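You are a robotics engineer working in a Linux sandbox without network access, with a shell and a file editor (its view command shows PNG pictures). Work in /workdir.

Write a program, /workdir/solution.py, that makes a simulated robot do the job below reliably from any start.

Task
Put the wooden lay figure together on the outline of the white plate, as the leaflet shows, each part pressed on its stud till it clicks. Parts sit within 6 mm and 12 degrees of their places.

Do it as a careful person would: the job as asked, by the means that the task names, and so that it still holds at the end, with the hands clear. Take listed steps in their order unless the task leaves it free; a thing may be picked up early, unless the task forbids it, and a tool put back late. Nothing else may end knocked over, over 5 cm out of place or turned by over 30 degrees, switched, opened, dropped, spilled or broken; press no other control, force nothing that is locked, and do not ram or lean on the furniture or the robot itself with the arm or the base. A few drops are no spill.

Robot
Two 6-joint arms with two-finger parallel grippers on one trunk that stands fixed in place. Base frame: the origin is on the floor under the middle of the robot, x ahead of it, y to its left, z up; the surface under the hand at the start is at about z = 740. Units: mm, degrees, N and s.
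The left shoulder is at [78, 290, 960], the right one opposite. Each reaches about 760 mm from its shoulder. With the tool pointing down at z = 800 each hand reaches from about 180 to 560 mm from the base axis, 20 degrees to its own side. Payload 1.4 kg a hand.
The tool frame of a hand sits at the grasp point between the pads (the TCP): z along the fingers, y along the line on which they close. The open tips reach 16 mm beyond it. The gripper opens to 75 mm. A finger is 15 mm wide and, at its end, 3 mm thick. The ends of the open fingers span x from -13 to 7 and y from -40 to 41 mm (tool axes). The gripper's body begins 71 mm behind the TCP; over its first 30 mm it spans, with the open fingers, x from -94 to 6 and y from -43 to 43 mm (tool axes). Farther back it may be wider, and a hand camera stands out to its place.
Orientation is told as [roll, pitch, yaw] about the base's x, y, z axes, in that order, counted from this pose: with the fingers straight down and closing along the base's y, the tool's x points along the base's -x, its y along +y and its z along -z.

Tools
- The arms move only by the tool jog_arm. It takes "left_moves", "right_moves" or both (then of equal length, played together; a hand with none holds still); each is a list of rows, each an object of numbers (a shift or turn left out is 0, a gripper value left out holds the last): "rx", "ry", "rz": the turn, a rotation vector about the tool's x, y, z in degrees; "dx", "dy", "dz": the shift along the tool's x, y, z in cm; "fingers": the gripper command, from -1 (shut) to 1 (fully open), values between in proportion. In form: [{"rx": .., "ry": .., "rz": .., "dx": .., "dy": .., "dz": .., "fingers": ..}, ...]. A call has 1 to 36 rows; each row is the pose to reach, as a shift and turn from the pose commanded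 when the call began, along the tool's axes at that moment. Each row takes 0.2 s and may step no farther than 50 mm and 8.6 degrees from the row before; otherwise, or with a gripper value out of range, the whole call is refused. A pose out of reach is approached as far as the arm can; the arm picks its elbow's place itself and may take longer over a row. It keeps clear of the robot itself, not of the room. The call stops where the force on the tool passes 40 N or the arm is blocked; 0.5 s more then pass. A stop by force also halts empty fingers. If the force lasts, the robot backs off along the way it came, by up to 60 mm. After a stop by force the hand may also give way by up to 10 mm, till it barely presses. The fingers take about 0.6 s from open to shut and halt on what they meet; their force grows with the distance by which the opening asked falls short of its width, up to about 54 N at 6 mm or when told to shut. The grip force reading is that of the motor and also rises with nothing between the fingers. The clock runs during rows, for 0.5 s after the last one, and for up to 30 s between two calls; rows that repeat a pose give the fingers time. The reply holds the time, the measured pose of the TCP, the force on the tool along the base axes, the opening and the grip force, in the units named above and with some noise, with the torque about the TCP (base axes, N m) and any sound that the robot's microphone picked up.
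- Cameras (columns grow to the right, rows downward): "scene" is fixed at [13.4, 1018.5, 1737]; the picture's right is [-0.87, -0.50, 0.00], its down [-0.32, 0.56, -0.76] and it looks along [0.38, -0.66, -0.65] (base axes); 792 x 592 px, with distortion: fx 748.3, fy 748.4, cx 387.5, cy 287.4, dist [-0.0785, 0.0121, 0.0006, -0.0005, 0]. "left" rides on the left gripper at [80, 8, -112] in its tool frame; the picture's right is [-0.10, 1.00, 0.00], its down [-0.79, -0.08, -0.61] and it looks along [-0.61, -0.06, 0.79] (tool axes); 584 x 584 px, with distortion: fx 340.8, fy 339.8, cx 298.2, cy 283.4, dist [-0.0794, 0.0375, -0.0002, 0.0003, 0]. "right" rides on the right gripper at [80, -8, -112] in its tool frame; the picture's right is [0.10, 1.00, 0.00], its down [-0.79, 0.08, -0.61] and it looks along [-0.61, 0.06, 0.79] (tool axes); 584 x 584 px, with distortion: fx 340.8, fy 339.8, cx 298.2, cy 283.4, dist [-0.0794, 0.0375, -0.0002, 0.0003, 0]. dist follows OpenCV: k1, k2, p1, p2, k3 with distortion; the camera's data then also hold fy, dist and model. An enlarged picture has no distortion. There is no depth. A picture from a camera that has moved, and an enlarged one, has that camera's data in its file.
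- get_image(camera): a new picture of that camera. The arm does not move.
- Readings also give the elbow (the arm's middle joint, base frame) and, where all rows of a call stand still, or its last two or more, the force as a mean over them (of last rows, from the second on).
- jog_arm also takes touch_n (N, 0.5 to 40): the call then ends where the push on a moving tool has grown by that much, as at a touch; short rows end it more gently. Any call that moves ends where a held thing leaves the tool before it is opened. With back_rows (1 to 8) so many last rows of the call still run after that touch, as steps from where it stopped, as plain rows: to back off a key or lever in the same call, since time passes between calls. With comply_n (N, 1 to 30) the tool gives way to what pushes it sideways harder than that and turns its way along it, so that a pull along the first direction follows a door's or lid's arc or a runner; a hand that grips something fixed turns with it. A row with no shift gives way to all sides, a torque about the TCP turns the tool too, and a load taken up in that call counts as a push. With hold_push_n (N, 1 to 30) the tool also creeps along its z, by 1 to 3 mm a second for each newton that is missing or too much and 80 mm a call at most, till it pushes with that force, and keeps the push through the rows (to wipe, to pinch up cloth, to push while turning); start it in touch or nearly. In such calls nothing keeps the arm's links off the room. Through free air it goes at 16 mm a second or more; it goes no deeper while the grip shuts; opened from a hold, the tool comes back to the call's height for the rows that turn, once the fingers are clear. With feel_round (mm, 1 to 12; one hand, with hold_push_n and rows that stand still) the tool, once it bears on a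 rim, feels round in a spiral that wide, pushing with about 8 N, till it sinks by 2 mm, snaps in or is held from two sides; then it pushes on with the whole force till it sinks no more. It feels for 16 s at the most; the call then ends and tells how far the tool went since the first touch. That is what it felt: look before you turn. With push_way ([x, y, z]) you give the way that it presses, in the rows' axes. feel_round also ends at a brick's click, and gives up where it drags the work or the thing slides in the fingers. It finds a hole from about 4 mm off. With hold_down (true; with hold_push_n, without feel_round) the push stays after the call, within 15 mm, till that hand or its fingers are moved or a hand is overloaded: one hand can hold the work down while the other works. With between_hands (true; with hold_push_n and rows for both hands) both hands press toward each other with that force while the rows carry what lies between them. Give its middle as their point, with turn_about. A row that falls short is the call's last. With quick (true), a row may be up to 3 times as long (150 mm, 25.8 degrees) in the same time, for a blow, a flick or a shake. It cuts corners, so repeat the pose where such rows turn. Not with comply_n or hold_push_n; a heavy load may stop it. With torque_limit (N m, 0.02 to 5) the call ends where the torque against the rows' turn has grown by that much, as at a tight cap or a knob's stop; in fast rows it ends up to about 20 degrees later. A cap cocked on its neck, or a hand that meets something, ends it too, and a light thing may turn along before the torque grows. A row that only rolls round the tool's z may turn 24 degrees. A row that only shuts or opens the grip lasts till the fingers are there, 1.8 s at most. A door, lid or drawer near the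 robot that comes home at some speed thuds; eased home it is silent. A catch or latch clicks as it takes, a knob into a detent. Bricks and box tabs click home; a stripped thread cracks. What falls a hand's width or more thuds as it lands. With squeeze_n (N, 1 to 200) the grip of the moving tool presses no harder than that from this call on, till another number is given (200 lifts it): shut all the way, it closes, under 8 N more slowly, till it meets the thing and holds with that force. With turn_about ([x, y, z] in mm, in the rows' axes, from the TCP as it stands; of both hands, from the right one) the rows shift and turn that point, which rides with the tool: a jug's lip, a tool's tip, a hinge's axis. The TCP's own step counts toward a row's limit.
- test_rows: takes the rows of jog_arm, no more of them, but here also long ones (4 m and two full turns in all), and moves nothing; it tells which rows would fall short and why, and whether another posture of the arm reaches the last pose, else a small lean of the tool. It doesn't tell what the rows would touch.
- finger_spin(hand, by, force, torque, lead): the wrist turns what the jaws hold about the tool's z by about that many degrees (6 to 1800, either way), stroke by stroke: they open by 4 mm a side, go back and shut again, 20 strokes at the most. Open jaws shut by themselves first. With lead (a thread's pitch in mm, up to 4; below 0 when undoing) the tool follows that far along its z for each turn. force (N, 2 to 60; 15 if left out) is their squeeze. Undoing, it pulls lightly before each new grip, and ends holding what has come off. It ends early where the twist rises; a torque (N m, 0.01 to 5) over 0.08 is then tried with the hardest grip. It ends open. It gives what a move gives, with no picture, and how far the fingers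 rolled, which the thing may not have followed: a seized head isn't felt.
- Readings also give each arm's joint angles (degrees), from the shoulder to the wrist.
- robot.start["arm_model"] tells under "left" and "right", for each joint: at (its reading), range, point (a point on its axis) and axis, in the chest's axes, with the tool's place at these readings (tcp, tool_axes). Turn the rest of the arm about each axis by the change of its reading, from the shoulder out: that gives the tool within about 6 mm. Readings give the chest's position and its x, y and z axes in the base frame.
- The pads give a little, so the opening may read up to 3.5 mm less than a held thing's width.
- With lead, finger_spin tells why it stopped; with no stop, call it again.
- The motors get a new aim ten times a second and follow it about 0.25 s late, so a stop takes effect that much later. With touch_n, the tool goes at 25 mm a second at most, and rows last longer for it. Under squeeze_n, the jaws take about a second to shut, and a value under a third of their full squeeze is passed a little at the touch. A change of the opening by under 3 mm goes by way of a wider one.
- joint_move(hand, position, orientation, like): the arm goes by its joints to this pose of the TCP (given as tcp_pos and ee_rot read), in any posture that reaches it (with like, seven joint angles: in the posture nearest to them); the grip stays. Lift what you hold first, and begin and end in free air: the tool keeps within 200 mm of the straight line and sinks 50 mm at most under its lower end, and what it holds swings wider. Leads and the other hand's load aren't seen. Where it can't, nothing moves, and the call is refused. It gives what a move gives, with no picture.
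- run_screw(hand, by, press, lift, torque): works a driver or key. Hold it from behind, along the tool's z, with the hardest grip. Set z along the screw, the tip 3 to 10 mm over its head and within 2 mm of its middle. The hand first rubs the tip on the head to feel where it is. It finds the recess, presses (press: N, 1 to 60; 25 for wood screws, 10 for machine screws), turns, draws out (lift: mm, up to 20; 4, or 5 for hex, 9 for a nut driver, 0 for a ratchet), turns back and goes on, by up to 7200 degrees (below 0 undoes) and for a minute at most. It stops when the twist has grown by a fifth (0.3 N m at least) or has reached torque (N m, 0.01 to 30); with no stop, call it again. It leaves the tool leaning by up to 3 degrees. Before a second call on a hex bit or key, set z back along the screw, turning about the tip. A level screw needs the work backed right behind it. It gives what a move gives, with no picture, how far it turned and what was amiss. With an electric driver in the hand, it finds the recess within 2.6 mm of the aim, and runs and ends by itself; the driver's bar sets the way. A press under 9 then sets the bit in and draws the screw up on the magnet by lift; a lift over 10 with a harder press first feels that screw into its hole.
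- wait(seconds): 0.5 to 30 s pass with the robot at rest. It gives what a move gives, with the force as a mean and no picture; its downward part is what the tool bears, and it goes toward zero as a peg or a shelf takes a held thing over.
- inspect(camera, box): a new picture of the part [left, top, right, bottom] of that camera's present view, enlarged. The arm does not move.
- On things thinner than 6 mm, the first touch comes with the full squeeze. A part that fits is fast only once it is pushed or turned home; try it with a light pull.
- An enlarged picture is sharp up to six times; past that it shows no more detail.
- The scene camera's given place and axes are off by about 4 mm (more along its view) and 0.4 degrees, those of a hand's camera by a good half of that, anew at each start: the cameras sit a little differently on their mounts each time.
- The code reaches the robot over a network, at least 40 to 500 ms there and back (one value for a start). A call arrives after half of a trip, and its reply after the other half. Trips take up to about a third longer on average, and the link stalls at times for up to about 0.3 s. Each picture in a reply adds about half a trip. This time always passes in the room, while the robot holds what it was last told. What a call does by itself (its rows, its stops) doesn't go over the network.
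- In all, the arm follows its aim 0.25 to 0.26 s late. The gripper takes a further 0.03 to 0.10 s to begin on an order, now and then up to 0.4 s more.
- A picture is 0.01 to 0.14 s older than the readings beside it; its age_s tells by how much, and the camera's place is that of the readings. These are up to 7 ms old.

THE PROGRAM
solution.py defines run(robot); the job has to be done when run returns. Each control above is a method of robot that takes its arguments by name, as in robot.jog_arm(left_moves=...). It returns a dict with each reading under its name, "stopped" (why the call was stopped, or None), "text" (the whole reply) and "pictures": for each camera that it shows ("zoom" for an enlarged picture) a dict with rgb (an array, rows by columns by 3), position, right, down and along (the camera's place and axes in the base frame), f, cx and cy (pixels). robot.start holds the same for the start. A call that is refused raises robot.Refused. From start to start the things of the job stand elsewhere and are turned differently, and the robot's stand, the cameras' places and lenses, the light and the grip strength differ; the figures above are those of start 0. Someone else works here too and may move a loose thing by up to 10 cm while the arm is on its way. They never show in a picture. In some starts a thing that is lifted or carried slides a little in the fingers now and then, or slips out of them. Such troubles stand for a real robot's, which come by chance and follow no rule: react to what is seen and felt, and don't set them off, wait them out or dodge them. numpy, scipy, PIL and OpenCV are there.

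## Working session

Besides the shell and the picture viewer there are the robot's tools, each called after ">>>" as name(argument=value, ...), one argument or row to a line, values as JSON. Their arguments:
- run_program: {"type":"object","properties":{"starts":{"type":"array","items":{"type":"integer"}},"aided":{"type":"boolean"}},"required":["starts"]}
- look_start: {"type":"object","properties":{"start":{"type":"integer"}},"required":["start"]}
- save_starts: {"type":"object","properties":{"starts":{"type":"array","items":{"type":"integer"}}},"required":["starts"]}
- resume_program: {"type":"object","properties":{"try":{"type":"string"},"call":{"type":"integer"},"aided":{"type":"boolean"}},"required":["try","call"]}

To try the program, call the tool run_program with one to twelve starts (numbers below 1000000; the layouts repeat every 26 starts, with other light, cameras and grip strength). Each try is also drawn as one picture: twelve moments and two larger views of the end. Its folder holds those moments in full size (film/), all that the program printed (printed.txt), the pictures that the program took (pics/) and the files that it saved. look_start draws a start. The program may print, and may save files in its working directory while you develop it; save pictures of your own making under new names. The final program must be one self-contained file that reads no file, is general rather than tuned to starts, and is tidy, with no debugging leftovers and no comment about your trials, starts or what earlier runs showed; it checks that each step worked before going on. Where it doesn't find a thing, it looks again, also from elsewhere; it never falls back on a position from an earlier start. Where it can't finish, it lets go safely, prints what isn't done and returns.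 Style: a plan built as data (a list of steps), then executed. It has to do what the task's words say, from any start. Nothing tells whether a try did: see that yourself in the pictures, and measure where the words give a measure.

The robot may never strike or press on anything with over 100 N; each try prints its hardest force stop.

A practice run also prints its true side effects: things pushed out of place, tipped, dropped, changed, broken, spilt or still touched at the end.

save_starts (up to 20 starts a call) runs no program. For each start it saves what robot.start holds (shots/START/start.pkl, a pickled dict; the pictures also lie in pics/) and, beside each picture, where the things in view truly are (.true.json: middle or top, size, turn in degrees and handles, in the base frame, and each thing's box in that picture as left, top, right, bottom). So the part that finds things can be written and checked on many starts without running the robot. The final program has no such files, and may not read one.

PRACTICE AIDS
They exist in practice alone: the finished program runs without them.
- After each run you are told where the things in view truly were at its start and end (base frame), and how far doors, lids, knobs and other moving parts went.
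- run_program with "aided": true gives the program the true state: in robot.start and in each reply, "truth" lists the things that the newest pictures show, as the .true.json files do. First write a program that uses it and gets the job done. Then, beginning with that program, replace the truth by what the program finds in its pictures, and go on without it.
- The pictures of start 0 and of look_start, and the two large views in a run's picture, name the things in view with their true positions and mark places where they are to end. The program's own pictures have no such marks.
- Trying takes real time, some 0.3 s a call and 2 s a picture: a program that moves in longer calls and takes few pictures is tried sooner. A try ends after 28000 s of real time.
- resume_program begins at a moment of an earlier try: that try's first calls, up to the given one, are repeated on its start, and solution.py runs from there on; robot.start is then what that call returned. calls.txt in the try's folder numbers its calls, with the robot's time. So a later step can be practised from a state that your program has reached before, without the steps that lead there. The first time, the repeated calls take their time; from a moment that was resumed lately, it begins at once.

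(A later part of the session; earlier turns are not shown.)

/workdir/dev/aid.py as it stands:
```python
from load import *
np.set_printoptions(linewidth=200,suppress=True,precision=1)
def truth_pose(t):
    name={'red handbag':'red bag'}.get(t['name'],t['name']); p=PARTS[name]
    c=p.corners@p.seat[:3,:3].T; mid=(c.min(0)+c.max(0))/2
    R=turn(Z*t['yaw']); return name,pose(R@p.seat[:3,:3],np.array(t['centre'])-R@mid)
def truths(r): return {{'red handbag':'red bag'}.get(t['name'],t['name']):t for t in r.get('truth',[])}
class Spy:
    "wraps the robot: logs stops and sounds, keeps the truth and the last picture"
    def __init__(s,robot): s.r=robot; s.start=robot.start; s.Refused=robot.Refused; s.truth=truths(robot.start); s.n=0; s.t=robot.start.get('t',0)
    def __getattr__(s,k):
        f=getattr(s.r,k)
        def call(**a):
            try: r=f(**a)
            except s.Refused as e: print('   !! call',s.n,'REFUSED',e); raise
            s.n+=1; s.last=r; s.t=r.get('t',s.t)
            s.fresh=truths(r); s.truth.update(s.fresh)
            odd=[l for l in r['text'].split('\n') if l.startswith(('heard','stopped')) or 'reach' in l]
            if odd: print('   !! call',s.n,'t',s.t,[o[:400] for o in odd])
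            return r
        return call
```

```bash
cd /workdir; ls; wc -l src/*.py; cat dev/drive.py; cat dev/mock.py | head -150
```

```text
dev
old
pics
runs
shots
solution.py
src
start0
tmp
    88 src/a_geometry.py
   264 src/b_kit.py
    99 src/c_arm.py
   201 src/d_vision.py
   253 src/e_motion.py
   109 src/f_plate.py
   129 src/g_sight.py
   322 src/h_grasp.py
   269 src/i_world.py
   252 src/j_hands.py
   409 src/k_job.py
  2395 total
from aid import *
import aid, traceback, functools, sys, resource
CLOCK=[time.time()]; JOB=[None]; PIC=[0]
def log(*a): print('[%d %4.0f]'%(JOB[0].robot.n if JOB[0] else 0,time.time()-CLOCK[0]),*a,flush=True)
def wrap(cls,name,after=None,before=None):
    f=getattr(cls,name)
    @functools.wraps(f)
    def g(s,*a,**k):
        if before: before(s,*a,**k)
        r=f(s,*a,**k)
        if after: after(s,r,*a,**k)
        return r
    setattr(cls,name,g)
def keep(view,items,name):
    PIC[0]+=1; os.makedirs('dbg',exist_ok=True); cv2.imwrite('dbg/%04d_%s.jpg'%(JOB[0].robot.n,name.replace(' ','_')),overlay(view,items),[1,88])
    nm=lambda sh:getattr(sh,'name','plate' if sh is PLATE else 'gripper')
    with open('fits.pkl','ab') as f: pickle.dump(dict(n=JOB[0].robot.n,tag=name,f=view.f,centre=view.centre,cam=view.T,width=JOB[0].busy and JOB[0].busy.width,blind=[(nm(a),b) for a,b in view.blind],
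        group=[(nm(a),b) for a,b in items[0][0]],T=items[0][1],others=[(nm(a),b) for a,b in (items[0][2] if len(items[0])>2 else [])],png=cv2.imencode('.jpg',view.rgb[:,:,::-1],[1,97])[1]),f)
LAST={}
wrap(View,'fit',lambda s,r,*a,**k:LAST.setdefault('fits',[]).append(r))
def best():
    f=max(LAST.pop('fits',[Fit(I4,0,0,0)]),key=lambda f:f.share); return '%.2f/%.0f'%(f.share,f.seen)
def clear(*a,**k): LAST.pop('fits',None)
def b_sight(s,arm,view,*a,**k): clear(); LAST['rel']=inv(s.plate)@arm.tool
def a_sight(s,r,arm,view,*a,**k):
    log('   sight',arm.hand[0],r,best(),twist_between(LAST['rel'],inv(s.plate)@arm.tool))
    if not r or k.get('bare_first'): keep(view,[([(PLATE,I4)]+[(PARTS[n],T) for n,T in s.placed.items()],s.plate)],'sight')
wrap(World,'sight_plate',a_sight,b_sight)
def a_refit(s,r,view,name,T,*a):
    log('   refit',name,best(),None if r is None else twist_between(T,r)); keep(view,[([(PARTS[name],I4)],T if r is None else r)],'refit_'+name)
wrap(World,'refit',a_refit,clear)
def b_load(s,*a,**k): clear(); LAST['G']=s.load.tool
def a_load(s,r,arm,view,*a):
    log('   load',r,best(),twist_between(I4,LAST['G']@inv(s.load.tool))); b=view.blind.pop(); keep(view,[([(s.load.part,I4)],view.T@b[1])],'load_'+s.load.part.name); view.blind.append(b)
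wrap(World,'refit_load',a_load,b_load)
def b_pl(s,view,name,*a): clear(); LAST['P']=s.placed[name]
def a_pl(s,r,view,name,*a):
    d=twist_between(LAST['P'],s.placed[name])[2:5]; log('   placed',name,r,best(),d,'off',np.array(s.off_outline(name)))
    if not r or abs(d).max()>1.2: keep(view,[([(PARTS[name],I4)],s.plate@s.placed[name],s.things(name))],'placed_'+name)
wrap(Job,'refit_placed',a_pl,b_pl)
def a_study(s,r,spot,names):
    o=sorted(r,key=lambda k:-r[k].score); log('   study',spot.round(),[(k,round(float(r[k].share),2),round(float(r[k].score),2),int(tilt(r[k].T))) for k in o[:2]])
wrap(World,'study',a_study)
def a_plan(s,r,name,later=None):
    arm,g,o,lim=r; T=s.loose[name]; tip=apply(g.T,[1.2,0,16])
    log(' plan',name,arm.hand,'at',T[:3,3].round(),'tilt %.0f'%tilt(T),'tip',tip,'lean %.0f'%np.degrees(np.arcsin(-g.T[2,0])),'w %.1f open %.1f cost %.1f'%(g.width,o,g.cost),'slack %.0f'%arm.slack(T@g.T),'direct' if lim else 'staged')
wrap(Job,'pick_plan',a_plan)
wrap(Job,'put_down_plan',lambda s,r,*a,**k:log('   spot cost %.1f'%r[0],None if r[1] is None else r[1][:3,3].round()))
wrap(Job,'seating',lambda s,r,name:log('   seating',np.array(r)))
wrap(Job,'insert',lambda s,r,name,*a:log(' inserted',name,name in s.placed,'open',s.open_joints(),'of',len(s.placed)),lambda s,name,*a:log(' insert',name,s.busy.hand,'slack %.0f'%s.busy.slack(s.plate@s.seat_of(name)@s.load.tool)))
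RNG=np.random.default_rng()
def b_press(s,name,force): LAST['press']=[]; LAST['s0']=len(s.sounds); LAST['new']=not s.clicked(name)
def a_press(s,r,name,force): log(' pressed',name,s.busy.hand,'style',1,'new' if LAST['new'] else 'again','limit',force,'heard','+'.join(s.sounds[LAST['s0']:]) or '-','open',s.open_joints(),'steps',LAST.pop('press'))
wrap(Job,'press',a_press,b_press)
def b_nudge(s,by,**k): LAST['z0']=s.read[2,3]; LAST['f0']=s.force[2]
wrap(Arm,'nudge',lambda s,r,by,**k:'press' in LAST and LAST['press'].append(('%.1f '%LAST['f0'] if not LAST['press'] else '')+'%.1f/%.1f/%.1f'%(-by[2],LAST['z0']-s.read[2,3],s.force[2])),b_nudge)
wrap(World,'search',None,lambda s,name,near:log(' SEARCH',name,near.round()))
wrap(Arm,'grip',lambda s,r,o,**k:log('   grip %.1f -> %.1f'%(o,s.width),s.force,'aim',twist_between(s.read,s.aim)))
def a_seat(s,r,arm,n):
    mouth=EYE_BOTTOM*Z*bool(PARTS[n].parent); S=s.plate@s.seat_of(n); T=s.load.at(arm)
    log('     EYE',apply(T,mouth)-apply(S,mouth),'turn',twist_between(S,T)[:3]@S[:3,:3],'F',arm.force,r)
wrap(Job,'look_at_seat',a_seat)
wrap(Job,'hand_over',lambda s,r,g:log(' handed over'),lambda s,g:log(' HANDOVER',s.load.part.name))
wrap(Job,'slide',lambda s,r,n:r and log(' SLID',n,LAST['from'].round(),'to',apply(s.loose[n],PARTS[n].middle).round(),'tilt %.0f'%tilt(s.loose[n])),lambda s,n:LAST.update({'from':apply(s.loose[n],PARTS[n].middle)}))
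wrap(Job,'unload',None,lambda s:log(' UNLOAD'))
wrap(Job,'turn_joint',lambda s,r,n,a:log(' turned',n,s.off_outline(n),'heading off %.1f'%wrapped(heading(s.placed[n])-heading(PARTS[n].seat))),lambda s,n,a:log(' TURN JOINT',n,'by %.1f'%a,s.off_outline(n),'heading off %.1f'%wrapped(heading(s.placed[n])-heading(PARTS[n].seat))))
wrap(Job,'measure_figure',lambda s,r,n:log(' figure: unseen',r,'off',np.array([s.off_outline(n)[0] for n in s.placed])))
NOTES=[]
def noted(e,*a): Exception.__init__(e,*a); log('SETBACK',e); NOTES.append('%d %s'%(JOB[0].robot.n,e))
Setback.__init__=noted; PLAN=BUILDING+CLOSING
wrap(Arm,'find_fingers',lambda s,r:log('   fingers',r,best(),(s.mount@inv(s.camera))[:3,3]),clear)
class Late(Exception): pass
def late(*a,**k):
    if time.time()-CLOCK[0]>LAST['cap']: raise Late()
wrap(World,'travel',None,late)
def twist_test(s,joint,angle):
    if not LAST.get(joint): LAST[joint]=1; s.turn_joint(joint,angle); s.fasten(joint)
    s.straighten()
Job.twist_test=twist_test
def checkpoint(job,i):
    robot=job.robot; job.robot=None
    for a in job.arms: a.robot=None; a.reply=None
    os.makedirs('ck',exist_ok=True)
    st=dict(vars(job)); st['belief']=vars(job.belief); st['bench']=job.bench and vars(job.bench); st['busy']=job.busy and job.arms.index(job.busy)
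    st['arms']=[{k:v for k,v in vars(a).items() if k not in('belief','sounds')} for a in job.arms]; st['load']=None
    pickle.dump((st,i,robot.n),open('ck/%02d_%04d.pkl'%(i,robot.n),'wb'))
    job.robot=robot
    for a in job.arms: a.robot=robot
def restore(robot,path):
    st,i,n=pickle.load(open(path,'rb')); job=Job.__new__(Job); vars(job).update(st); job.robot=robot; robot.n=n
    job.belief=Belief(); vars(job.belief).update(st['belief'])
    job.bench=Bench.__new__(Bench); vars(job.bench).update(st['bench']); job.arms=[]
    r=robot.wait(seconds=.5)
    for d in st['arms']:
        a=Arm.__new__(Arm); vars(a).update(d); a.robot,a.belief,a.sounds=robot,job.belief,job.sounds; a.take(r); job.arms.append(a)
    job.busy=None if st['busy'] is None else job.arms[st['busy']]; job.load=st['load'] and (PARTS[st['load'][0]],st['load'][1])
    return job,i
def drive(robot,resume=None,stop=None,plan=None,style=None,cap=75):
    robot=Spy(robot); CLOCK[0]=time.time(); out=open('log.txt','w'); real=sys.stdout; sys.stdout=out; notes=NOTES; notes.clear(); LAST['cap']=60*cap; LAST['style']=style
    job,first=restore(robot,resume) if resume else (Job(robot),0); JOB[0]=job
    try:
        for i,(step,*args) in list(enumerate(plan or PLAN))[first:stop]:
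            if i: checkpoint(job,i)
            log('STEP',i,step,args)
            if job.attempt(step,*args): notes.append('GAVE UP'); [job.attempt(*c) for c in CLOSING if (step,) not in CLOSING]; break
    except Late: notes.append('LATE')
    except Exception: traceback.print_exc(file=out); notes.append(traceback.format_exc()[-300:])
    out.flush(); sys.stdout=real
    off=np.array([job.off_outline(n) for n in job.placed] or [[0,0]]).max(0)
    print('step %d placed %d open %d snaps %d pops %d off %.1f mm %.1f deg calls %d real %.0f cpu %.0f mem %d'%(i,len(job.placed),job.open_joints(),job.sounds.count('snap'),job.sounds.count('pop'),*off,robot.n,time.time()-CLOCK[0],time.process_time(),resource.getrusage(0).ru_maxrss//1024),*notes[:8],sep=' | ')
    return job
import sys,json,io,contextlib; sys.path.insert(0,'/workdir/dev')
from aid import *
import traceback
ST=pickle.load(open('/workdir/runs/025_start8/ck/01_0064.pkl','rb'))[0]
START=pickle.load(open('/workdir/shots/8/start.pkl','rb'))
class Mock:
    class Refused(Exception): pass
    def __init__(s): s.start=START; s.T={h:read_tool(START,h) for h in SIDE}; s.w={h:75. for h in SIDE}; s.n=0; s.say=''; s.job=None; s.hits=[]; s.expect=0
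    def jog_arm(s,**k):
        s.n+=1
        for h in SIDE:
            rows=k.get(h+'_moves')
            if not rows: continue
            assert 1<=len(rows)<=36
            T0=last=s.T[h]; arm=s.job.arms[h=='right']
            for r in rows:
                T=T0@pose(turn([r['rx'],r['ry'],r['rz']]),np.array([r['dx'],r['dy'],r['dz']])*10); d,a=gap(last,T); last=T
                if d>50 or a>8.6: raise s.Refused('row too long %.0f %.0f'%(d,a))
                if 'fingers' in r: s.w[h]=max((r['fingers']+1)*37.5,s.expect)
                if arm.slack(T)<-2: s.hits.append((s.n,'limit',h,round(float(arm.slack(T))),CTX()))
            s.T[h]=T
        r=dict(stopped=None,text='heard: '+s.say); s.say=''
        for h in SIDE: r|={h+'_tcp_pos':s.T[h][:3,3],h+'_ee_rot':Rotation.from_matrix(s.T[h][:3,:3]@DOWN).as_euler('xyz',True),h+'_width':s.w[h],h+'_wrist_force':[0,0,0]}
        return r
def CTX(): return '/'.join(f.name for f in traceback.extract_stack() if f.filename.endswith(('job.py','hands.py','world.py')))[-50:]
class V:
    def search(s,g,T,*a,**k): return Fit(T,.9,100,0)
def look(s,box=None): s.robot.n+=1; return V()
Arm.look=look
World.sight_plate=lambda *a,**k:True
World.refit=lambda s,v,n,T,r:T
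World.refit_load=lambda *a:True
World.spots_in=lambda *a:[]
Job.refit_placed=lambda *a:True
def search(s,n,near):
    T=s.loose[n]; EV.append('search %s %s>%s'%(n,apply(T,PARTS[n].middle)[:2].round(),near[:2].round())); T=shifted(T,near-apply(T,PARTS[n].middle)); s.loose[n]=s.bench.rested(PARTS[n],T,s.plate)
World.search=search
EV=[]; RNG=[None]
def wrap(cls,name,before):
    f=getattr(cls,name)
    def g(s,*a,**k): before(s,*a,**k); return f(s,*a,**k)
    setattr(cls,name,g)
def b_grip(s,o,**k): s.robot.expect=sys._getframe(2).f_locals['grasp'].width-2 if o==0 else 0
wrap(Arm,'grip',b_grip)
def b_press(s,n,f):
    s.robot.expect=0
    if not s.clicked(n) or n in s.popped:
        s.popped.discard(n); s.sounds.append('snap')
        if PARTS[n].kind in('chest','upper arm','waist') and 'wooden chest' in s.placed and RNG[0].random()<.3:
            o=[k for k in('wooden waist','wooden chest') if k!=n and k not in s.popped][:1]; s.popped|=set(o); s.sounds+=['pop']*len(o)
wrap(Job,'press',b_press)
def b_turn(s,j,a):
    EV.append('turn %s %.1f'%(j,a))
    if j not in s.popped and s.clicked(j): s.popped.add(j); s.sounds.append('pop')
wrap(Job,'turn_joint',b_turn)
wrap(Job,'hand_over',lambda s,g:EV.append('handover '+s.load.part.name))
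wrap(Job,'unload',lambda s:EV.append('unload'))
wrap(Job,'put_down',lambda s,*a:EV.append('down'))
Setback.__init__=lambda e,*a:(Exception.__init__(e,*a),EV.append('SETBACK %s'%e))[0]; PLAN=BUILDING+CLOSING
def layout(start,rng,shuffle):
    th={}
    for f in glob.glob('/workdir/shots/%d/pics/*.true.json'%start): th|=truths({'truth':json.load(open(f))['things']})
    P=pickle.load(open('/workdir/tmp/plates.pkl','rb'))[start]; plate=level_pose(*P[:2,3],PLATE_TOP,-90+rng.normal(0,.3))
    b=Bench.__new__(Bench); vars(b).update(ST['bench']); b.frame=plate
    for n in PARTS:
        if n not in th: th[n]=dict(name=n,centre=[*apply(plate,[rng.uniform(-430,450),rng.uniform(-290,-130),0])[:2],758],tilt=0,yaw=rng.uniform(0,360))
    slots=np.array([th[n]['centre'][:2] for n in PARTS if n in th])
    loose={}; names=[n for n in PARTS if n in th]; order=rng.permutation(len(names)) if shuffle else range(len(names))
    for n,k in sorted(zip(names,order),key=lambda x:-PARTS[x[0]].radius):
        p=PARTS[n]
        for i in range(200):
            roll=rng.choice([90,-90,180,150]) if p.radius<55 and p.kind not in('chest','pelvis') and rng.random()<(.04 if shuffle else 0) or not shuffle and th[n]['tilt']>45 else 0
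            R=turn(Z*(rng.uniform(0,360) if shuffle else heading(truth_pose(th[n])[1])))@turn(roll*X); T=pose(R,np.r_[slots[k]+rng.normal(0,i/3,2),760]-R@p.middle); T=b.rested(p,T,plate); c=apply(T,p.corners[::4])
            if c[:,0].min()>225 and b.outside(c,plate)[1].min()>3 and all(norm(c[:,None,:2]-apply(U,PARTS[m].corners[::4])[:,:2],axis=2).min()>12 for m,U in loose.items()): break
        loose[n]=T
    return plate,b,loose
def one(start,seed):
    rng=RNG[0]=np.random.default_rng(seed*100+start); EV.clear(); robot=Mock(); job=robot.job=Job(robot); job.belief.state[:]=0; job.popped=set(); t0=time.process_time()
    plate,job.bench,job.loose=layout(start,rng,seed>0); job.belief.place_plate(plate)
    if len(job.loose)<18: return print(start,'only',len(job.loose))
    for a in job.arms: job.park(a)
    for step,*args in PLAN[1:]:

        if step=='check_figure':
            j=rng.choice(list(PARTS)); job.move_limb(j,job.placed[j]@pose(turn(Z*min(14,np.degrees(7/max(PARTS[j].middle[0],20) if 'wooden' not in j else .04)))))
        try: r=job.attempt(step,*args)
        except Exception: r=traceback.format_exc()[-700:]
        if r: EV.append('GAVE UP %s %s %s'%(step,args,r)); break
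    print(start,seed,'calls',robot.n,'cpu %.0f'%(time.process_time()-t0),'mem',__import__('resource').getrusage(0).ru_maxrss//1024,'downs',EV.count('down'),[e for e in EV if e!='down'],sorted(robot.hits,key=lambda h:h[3])[:3],flush=True)
if __name__=='__main__':
    for a in sys.argv[1:]: one(*map(int,a.split(':')))
```

```bash
cd /workdir; cat src/k_job.py
```

```text
# ---------------------------------------------------------------------------------------------------- the job

WORK_DISTANCE, LONGEST_PULL = 462., 180.  # where the plate's stud is best for the arms; what still leaves it well on the board
NEAR_ENOUGH = np.array([5., 10.])  # of a part's place and its heading, with some to spare
WEAK_JOINTS = {"waist": 1., "chest": .7, "neck": .08, "head": .06, "pelvis": .06}  # how readily they pop open under strain
PRESS_OPENING = 7.  # the fingertips then stand on an eye, to both sides of its hole


def lineage(name):
    """The part, the one that it is pressed onto, and so on down to the plate."""
    return [name, *lineage(PARTS[name].parent)] if name else []


def marks(name, T):
    """The eye and the middle of a part."""
    return apply(T, [[0, 0, 0], PARTS[name].middle * [1, 1, 0]])


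class Job(Hands):
    def __init__(self, robot):
        super().__init__(robot)
        self.snaps_before = {}  # for each part, how many snaps had been heard when it was set on its stud

    def look_at_seat(self, arm, name):
        """Measures the held part against the figure; tells whether it showed, and whether the figure did."""
        view, sharp = self.look_at_load(arm, [apply(self.plate @ self.seat_of(name), ring((0, 0), 30, 8))], 40)
        return sharp, self.sight_plate(arm, view, 4)

    def seating(self, name):
        """The cost of seating the load as it is held, the roll to do it at, how far short to let go and how far to open."""
        held = Grasps.held(self.load, (2, 3, 3.5))
        costs, rolls, openings = held.rate_seat(self.busy, self.plate @ self.seat_of(name), self.relief())
        k = (costs + 2 * held.cost).argmin()
        return costs[k], rolls[k], held.cost[k], openings[k]

    def thread(self, name):
        """Slips the held part's eye over its stud, to just short of its seat; gives the opening to let go with, or None."""
        arm, part = self.busy, PARTS[name]
        rise, mouth = (STUD_TOP - EYE_BOTTOM, EYE_BOTTOM * Z) if part.parent else (PLATE_STUD_TOP, 0 * Z)

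        def seat():
            return self.plate @ self.seat_of(name) @ seat_roll(roll)

        def miss(height):
            return apply(seat(), mouth) + height * Z - apply(self.load.at(arm), mouth)

        roll = self.seating(name)[1]
        view = self.carry(arm, seat(), rise + 24)
        if not self.sight_plate(arm, view, 10, 1.5):
            self.find_plate_again(arm)
            view = self.carry(arm, seat(), rise + 24)
        if part.parent:
            self.refit_placed(view, part.parent, .04)
        unclear = 0
        for _ in range(4):
            cost, roll, short, opening = self.seating(name)
            if not np.isfinite(cost):
                break
            arm.line(*(shifted(seat() @ self.load.tool, (rise + above) * Z) for above in (8, 4)), pace=7)
            for k, within in enumerate((.35, .45, .5, .55, .65, .8)):
                sharp, sighted = self.look_at_seat(arm, name)
                unclear += not sharp
                target, point = shifted(seat() @ self.load.tool, (rise + 2) * Z), apply(inv(self.load.tool), mouth)
                if unclear > 2 or sharp and (sighted or k) and arm.settle(target, within, point, 0):
                    break
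                arm.settle(target, .6, point, 1 if k else 2) if norm(miss(rise + 2)[:2]) > .6 else arm.settle(target, 0, point, 1)
            if unclear > 2:
                break
            arm.nudge(miss(short)[2] * Z, pace=1.5)
            self.look_at_seat(arm, name)
            if -miss(0)[2] < rise - 2.6 and norm(miss(0)[:2]) < 2.5:
                return opening
            arm.nudge(miss(rise + 12)[2] * Z)
        self.misses.append((name, self.load.tool))
        return None

    def insert(self, name):
        """Sets the held part on its stud and lets go, or else puts it down again."""
        arm, part = self.busy, PARTS[name]
        self.snaps_before[name] = self.sounds.count("snap")
        opening = self.thread(name)
        if opening is None:
            self.put_down()
            return self.measure_figure(lineage(part.parent)[:1])
        seat = self.plate @ self.seat_of(name)
        self.let_go(arm, opening, level_pose(*seat[:3, 3], heading(self.load.at(arm))))
        view = arm.look_at(apply(seat, part.corners), 70)
        self.sight_plate(arm, view, 4, .5)
        self.placed[name] = inv(self.plate) @ self.loose.pop(name)
        if self.refit_placed(view, name) and gap(self.placed[name], self.seat_of(name))[0] < 2.2 or self.clicked(name):
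            return
        del self.placed[name]
        self.search(name, apply(seat, part.middle))
        if (np.array(gap(self.loose[name], self.plate @ self.seat_of(name))) < [3, 20]).all():
            self.placed[name] = level_pose(*self.seat_of(name)[:3, 3], heading(inv(self.plate) @ self.loose.pop(name)))

    def move_limb(self, name, T):
        """Notes a new pose for a part of the figure; the parts that are on it go along."""
        change = T @ inv(self.placed[name])
        for other in self.placed:
            if name in lineage(other):
                self.placed[other] = change @ self.placed[other]

    def refit_placed(self, view, name, play=.5):
        """Measures where a part of the figure lies, its eye having that much play, and tells whether it shows there."""
        part, T = PARTS[name], self.plate @ self.placed[name]
        options = dict(pivot=np.zeros(3), others=self.things(name))
        fit = view.fit([(part, HERE)], T, (.3, .3, 4, play, play, .1), (12, 8, 6, 4, 3, 2, 2), **options)
        if fit.share < .6 and fit.seen > 60:
            fit = max(fit, view.search([(part, HERE)], T, (2, 2, 10, 4 * play, 4 * play, 1), 40, .6, **options), key=lambda f: f.share)
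        if fit.share < .48 or fit.seen < 100:
            return False
        T = inv(self.plate) @ fit.T
        T = level_pose(*T[:2, 3], 0, heading(T))
        if norm(apply(T, part.length * X) - apply(self.placed[name], part.length * X)) > 1.5:
            self.move_limb(name, T)
        self.placed[name] = T
        return True

    def clicked(self, name):
        return self.sounds.count("snap") > self.snaps_before[name]

    def open_joints(self):
        """How many of the figure's joints aren't fast, going by their sounds."""
        return len(self.placed) - self.sounds.count("snap") + self.sounds.count("pop")

    def press(self, name, force):
        """Presses a part of the figure down at its eye with the fingertips, till it clicks or bears that force."""
        part, relief, T = PARTS[name], self.relief(), self.plate @ self.placed[name]
        top = part.skin[norm(part.skin[:, :2], axis=1) < 3, 2].max()
        tips = np.array([T @ pinch(top * Z, yaw, lean, .3) for yaw in range(0, 360, 15) for lean in LEANS])
        cost = 12 * (1 - tips[:, 2, 2] ** 2) + ROOM_COST[relief.room(apply(shifted(tips, 2.5 * Z), gripper_points(PRESS_OPENING)))] / 2
        costs = [cost + reach_cost(arm.slack(tips) - 2) + (3 - np.einsum("nij,ij->n", tips[:, :3, :3], arm.tool[:3, :3])) / 4
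                 + 1.5 * (arm is not self.busy) for arm in self.arms]
        a, k = np.unravel_index(np.argmin(costs), np.shape(costs))
        arm, grasp = self.arms[a], inv(T) @ tips[k]
        self.travel(arm, shifted(tips[k], 22 * Z), PRESS_OPENING)
        self.sight_plate(arm, arm.look_at(apply(T, ring((0, 0), 60, 0)), 20), 6, .5)
        target = self.plate @ self.placed[name] @ grasp
        arm.line(shifted(target, 9 * Z), shifted(target, 5 * Z), pace=7)
        arm.settle(shifted(target, 5 * Z), 1, FINGER_TIP * Z, 2)
        snaps, free = self.sounds.count("snap"), arm.force[2]
        for step in (target[2, 3] - arm.tool[2, 3] - 1.5, -2, -2, -2, -2, -3, -3, -3):
            if not arm.nudge(step * Z, pace=2) or self.sounds.count("snap") > snaps or arm.force[2] - free > force:
                break
        arm.jog([shifted(arm.read, rise * Z) for rise in (6, 14, 26, 40, 48, 48)], FULL_OPENING, after=4)
        view = arm.look_at(apply(T, part.corners), 70)
        self.sight_plate(arm, view, 4, .5)
        self.refit_placed(view, name)

    def fasten(self, strained=None):
        """Presses the joints that are likeliest to have popped open, till as many have clicked again."""
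        weakness = {name: WEAK_JOINTS.get(PARTS[name].kind, .02) for name in self.placed}
        doubts, pressed = {name: weak + 1.5 * (name == strained) for name, weak in weakness.items()}, []
        for _ in range(36):
            if self.open_joints() <= 0:
                return
            name, pops = max(doubts, key=doubts.get), self.sounds.count("pop")
            self.press(name, 14 if name in pressed else 9)
            doubts[name] *= .15
            pressed.append(name)
            if self.sounds.count("pop") > pops:
                doubts = {other: doubt + weakness[other] * (.2 if other == name else 1) + .5 * (other == PARTS[name].parent)
                          for other, doubt in doubts.items()}
                pressed = []
        raise Setback("a joint that popped open doesn't click again")

    def off_outline(self, name):
        """How far a part is from its place, and by what angle."""
        part, T = PARTS[name], self.placed[name]
        return np.array([norm(marks(name, T) - marks(name, part.seat), axis=1).max(), gap(T, part.seat)[1]])

    def measure_figure(self, names):
        """Looks at parts of the figure from above and gives those that don't show in their places."""
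        unseen = list(names)
        for x in (20, -130, 150):
            below = [n for n in unseen if abs(apply(self.placed[n], PARTS[n].middle)[0] - x) < 85]
            if below:
                arm = self.view_from_above(apply(self.plate, x * X), 270, row=165)
                view = arm.look_at(apply(self.plate, prism([(x - 110, -105), (x + 110, 105), (x - 110, 105), (x + 110, -105)], 0, 0)), 0)
                self.sight_plate(arm, view, 8, 1, bare_first=True)
                unseen = [n for n in unseen if not (n in below and self.refit_placed(view, n))]
        return unseen

    def best_turn(self, name):
        """The joint whose turning does most to bring a part and those that go along to their places, and the angle."""
        options = []
        for joint in lineage(name):
            limb, eye = [n for n in self.placed if joint in lineage(n)], self.placed[joint][:3, 3]
            now = np.vstack([marks(n, self.placed[n]) for n in limb]) - eye
            due = np.vstack([marks(n, PARTS[n].seat) for n in limb]) - eye
            angle = np.degrees(np.arctan2(np.cross(now, due)[:, 2].sum(), (now * due).sum()))
            options.append((norm(now - due) ** 2 - norm(now @ turn(angle * Z).T - due) ** 2, joint, angle))
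        return max(options)[1:]

    def turn_joint(self, joint, angle):
        """Swings a part of the figure about its eye, with all that is on it."""
        handle = "wooden chest" if PARTS[joint].kind == "waist" and "wooden chest" in self.placed else joint
        T, grasps = self.plate @ self.placed[handle], grasps_of(PARTS[handle])
        costs, openings = self.grasp_costs(handle, grasps, T)
        lever = norm(apply(self.placed[handle], grasps.T[:, :3, 3])[:, :2] - self.placed[joint][:2, 3], axis=1)
        a, k = np.unravel_index((costs + 20 * np.isinf(grasps.seat_cost) - lever / 15).argmin(), costs.shape)
        if not np.isfinite(costs[a, k]):
            raise Setback(f"there is no way to grasp the {handle}")
        arm = self.arms[a]
        self.travel(arm, shifted(T @ grasps.T[k], 36 * Z), openings[a, k])
        self.sight_plate(arm, arm.look_at(apply(T, PARTS[handle].corners), 70), 6, .5)
        self.close_on(arm, handle, self.plate @ self.placed[handle], grasps[k], openings[a, k])
        eye, start, stiff = apply(self.plate, self.placed[joint][:3, 3]), arm.tool, self.open_joints() <= 0

        def swing(to):
            goal = turned_about(eye, turn(to * Z)) @ start
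            for _ in range(3):
                miss = twist_between(arm.tool, goal) * [0, 0, 1, 1, 1, 0]
                if norm(miss[3:]) < .5 and abs(miss[2]) < .5 or not arm.jog(steps(arm.read, twisted(arm.read, miss), 1.5)):
                    break

        for beyond in (0, 3, 6):  # a joint that is fast springs back unless it has given way
            swing(angle + beyond * np.sign(angle))
            if not stiff or self.open_joints() > 0:
                break
        swing(angle)
        arm.grip(openings[a, k])
        arm.nudge(38 * Z, pace=12)
        self.move_limb(joint, turned_about(self.placed[joint][:3, 3], turn(angle * Z)) @ self.placed[joint])
        view = arm.look_at(apply(T, PARTS[handle].corners), 70)
        self.sight_plate(arm, view, 4, .5)
        self.refit_placed(view, joint)

    def straighten(self, strained=None):
        """Makes all joints fast, beginning with a strained one, and turns back what has come off the outline.

        Gives the parts that don't show in their places.
        """
        for _ in range(8):
            self.fasten(strained)
            unseen = self.measure_figure(self.placed)
            name = max(self.placed, key=lambda n: (self.off_outline(n) / NEAR_ENOUGH).max())
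            if (self.off_outline(name) < NEAR_ENOUGH).all() and self.open_joints() <= 0:
                return unseen
            strained, angle = self.best_turn(name)
            self.turn_joint(strained, angle)
        raise Setback("the figure doesn't stay on its outline")

    def find_plate_again(self, arm):
        for distance, reach in ((230, 20), (400, 110)):
            self.view_from_above(self.plate[:3, 3], distance, arm, 170)
            view = arm.look(np.array([.1, 0, .9, .8]) * arm.lens[2])
            if self.load:
                self.refit_load(arm, view)
            if self.sight_plate(arm, view, reach, reach / 3):
                return
        raise Setback("the plate is not where it was")

    def work_place(self):
        frame = self.bench.frame
        return shifted(frame, -X * np.clip(frame[0, 3] - WORK_DISTANCE, 0, LONGEST_PULL))

    def in_the_way(self):
        later = self.work_place()
        return [name for name, T in self.loose.items() if min(
            self.bench.outside(apply(T, PARTS[name].corners), plate)[1].min() for plate in (blend(self.plate, later, .5), later)) < 10]

    # --------------------------------------------------------------------------------------------------- steps

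    def look_round(self):
        self.find_plate()
        for arm in self.arms:
            self.calibrate(arm)
        self.survey()
        for name in PARTS:
            if name not in self.loose:
                with suppress(Setback):  # it may come to light when other parts have been taken away
                    self.search(name, self.plate[:3, 3])

    def clear_the_way(self):
        """Moves the parts that lie between the plate and its work place."""
        later = self.work_place()
        for _ in range(2 * len(PARTS)):
            if gap(later, self.plate)[0] < 15 or not self.in_the_way():
                return
            self.pick(self.in_the_way()[0], later)
            self.put_down(later)

    def pull_plate(self):
        """Draws the plate towards the robot by its stud."""
        later = self.work_place()
        grasps = Grasps.at(PLATE, [((0, 0, 5), yaw, 2 * STUD_RADIUS, 0, 0) for yaw in range(0, 180, 15)])
        for _ in range(3):
            if gap(later, self.plate)[0] < 15:
                return
            relief = relief_of(self.bench, self.plate, self.things())
            costs = [grasps.cost + grasps.rate(arm, self.plate, relief)[0] + reach_cost(arm.slack(later @ grasps.T)) for arm in self.arms]
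            a, k = np.unravel_index(np.argmin(costs), np.shape(costs))
            arm = self.arms[a]
            self.travel(arm, shifted(self.plate @ grasps.T[k], 36 * Z), 25)
            if self.sight_plate(arm, arm.look_at(apply(self.plate, ring((0, 0), 70, 0)), 20), 10, 1):
                self.close_on(arm, "plate", self.plate, grasps[k], 25)
                start, way = arm.tool, later[:3, 3] - self.plate[:3, 3]
                for share in np.linspace(0, 1, int(norm(way) / 50) + 2)[1:]:
                    if not arm.line(shifted(start, share * way), pace=10):
                        break
                self.belief.place_plate(shifted(self.plate, arm.tool[:3, 3] - start[:3, 3]), 5)
                arm.grip(25)
                arm.nudge(45 * Z)
            self.find_plate_again(arm)
        raise Setback("the plate doesn't come closer")

    def assemble(self, name):
        """Puts a part on its stud and presses it home."""
        pops = self.sounds.count("pop")
        for _ in range(8):
            if name not in self.placed:
                self.clear_seat(name)
                direct = self.pick(name)
                self.insert(name) if self.seating(name)[0] < (np.inf if direct else 6) else self.put_down()
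            if name in self.placed and self.press_home(name):
                break
        else:
            raise Setback(f"the {name} doesn't go on its stud")
        if self.sounds.count("pop") > pops or self.open_joints() > 0 or (self.off_outline(name) > NEAR_ENOUGH).any():
            self.straighten(PARTS[name].parent)

    def clear_seat(self, name):
        """Moves the loose parts that lie where the named one is to go."""
        outline = apply(self.plate @ self.seat_of(name), PARTS[name].corners[::3])[:, None, :2]
        for other, T in list(self.loose.items()):
            if other != name and norm(outline - apply(T, PARTS[other].corners[::3])[:, :2], axis=2).min() < 14:
                self.pick(other, self.plate)
                self.put_down(self.plate)

    def press_home(self, name):
        """Lines up a part that has been set on its stud and presses till it clicks; if it doesn't, it counts as loose again."""
        for _ in range(3):
            angle = wrapped(heading(self.seat_of(name)) - heading(self.placed[name]))
            if not self.clicked(name) and abs(angle) > min(5, np.degrees(2.5 / PARTS[name].length)):
                self.turn_joint(name, angle)
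            if not self.clicked(name):
                self.press(name, 16)
        if not self.clicked(name):
            self.loose[name] = self.plate @ self.placed.pop(name)
        return name in self.placed

    def check_figure(self):
        if unseen := self.straighten():
            raise Setback(f"the {unseen[0]} doesn't show in its place")

    def push_plate_back(self):
        """Pushes the plate's near edge with the open fingers till it lies where it did."""
        home = self.bench.frame if self.bench else self.plate
        near = -np.sign(home[0, 1])
        edge = [PLATE_CORNERS[:, 0].mean(), PLATE_CORNERS[1 + (near > 0), 1] + 3 * near, -5.5]
        pushes = np.array([pinch(edge, -90 * near, lean) for lean in (30, 35, 40, 45)])
        costs = [reach_cost(arm.slack(self.plate @ pushes)) + reach_cost(arm.slack(home @ pushes)) + [3, 2, 1, 0] for arm in self.arms]
        a, k = np.unravel_index(np.argmin(costs), np.shape(costs))
        arm, push = self.arms[a], pushes[k]
        for _ in range(3):
            if gap(home, self.plate)[0] < 15:
                return
            before = shifted(push, 14 * near * Y)
            self.travel(arm, shifted(self.plate @ before, 40 * Z), FULL_OPENING)
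            self.sight_plate(arm, arm.look(), 8, 1)
            arm.line(self.plate @ before, pace=10)
            arm.settle(self.plate @ before, 2, tries=2)
            start = self.plate
            for share in np.linspace(0, 1, int(gap(start, home)[0] / 35) + 2):
                if not arm.line(blend(start, home, share) @ push, pace=6):
                    break
            self.belief.place_plate(arm.tool @ inv(push), 5)
            arm.line(arm.tool @ inv(push) @ before, shifted(arm.tool @ inv(push) @ before, 50 * Z))
            self.find_plate_again(arm)
        raise Setback("the plate doesn't go back")

    def withdraw(self):
        """Takes the hands clear of the work."""
        if self.busy:
            self.park(self.busy)

    def attempt(self, step, *arguments):
        """Carries out a step, starting afresh with empty hands after a setback; gives what stood in its way, if anything."""
        setbacks = []
        while len(setbacks) < 12 and not any(setbacks.count(s) > 3 for s in setbacks):
            try:
                if self.load:
                    self.put_down() if tilt(self.load.tool) > 180 - OVERTURNED - 20 else self.unload()
                getattr(self, step)(*arguments)
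                return None
            except (Setback, self.robot.Refused) as setback:
                setbacks.append(str(setback))
        return setbacks[-1]


# A step is a method of Job and its arguments.  The closing steps are taken even where the figure can't be finished.
BUILDING = [("look_round",), ("clear_the_way",), ("pull_plate",), *(("assemble", name) for name in PARTS), ("check_figure",)]
CLOSING = [("push_plate_back",), ("withdraw",)]


def run(robot):
    job = Job(robot)
    for k, step in enumerate(BUILDING):
        if trouble := job.attempt(*step):
            print(f"Not done, because {trouble}:", ", ".join(" ".join(left) for left in BUILDING[k:]))
            break
    for step in CLOSING:
        if trouble := job.attempt(*step):
            print(f"Not done, because {trouble}:", *step)
    print(f"{len(job.placed)} of {len(PARTS)} parts are on their studs; {max(job.open_joints(), 0)} of them didn't click.")
```

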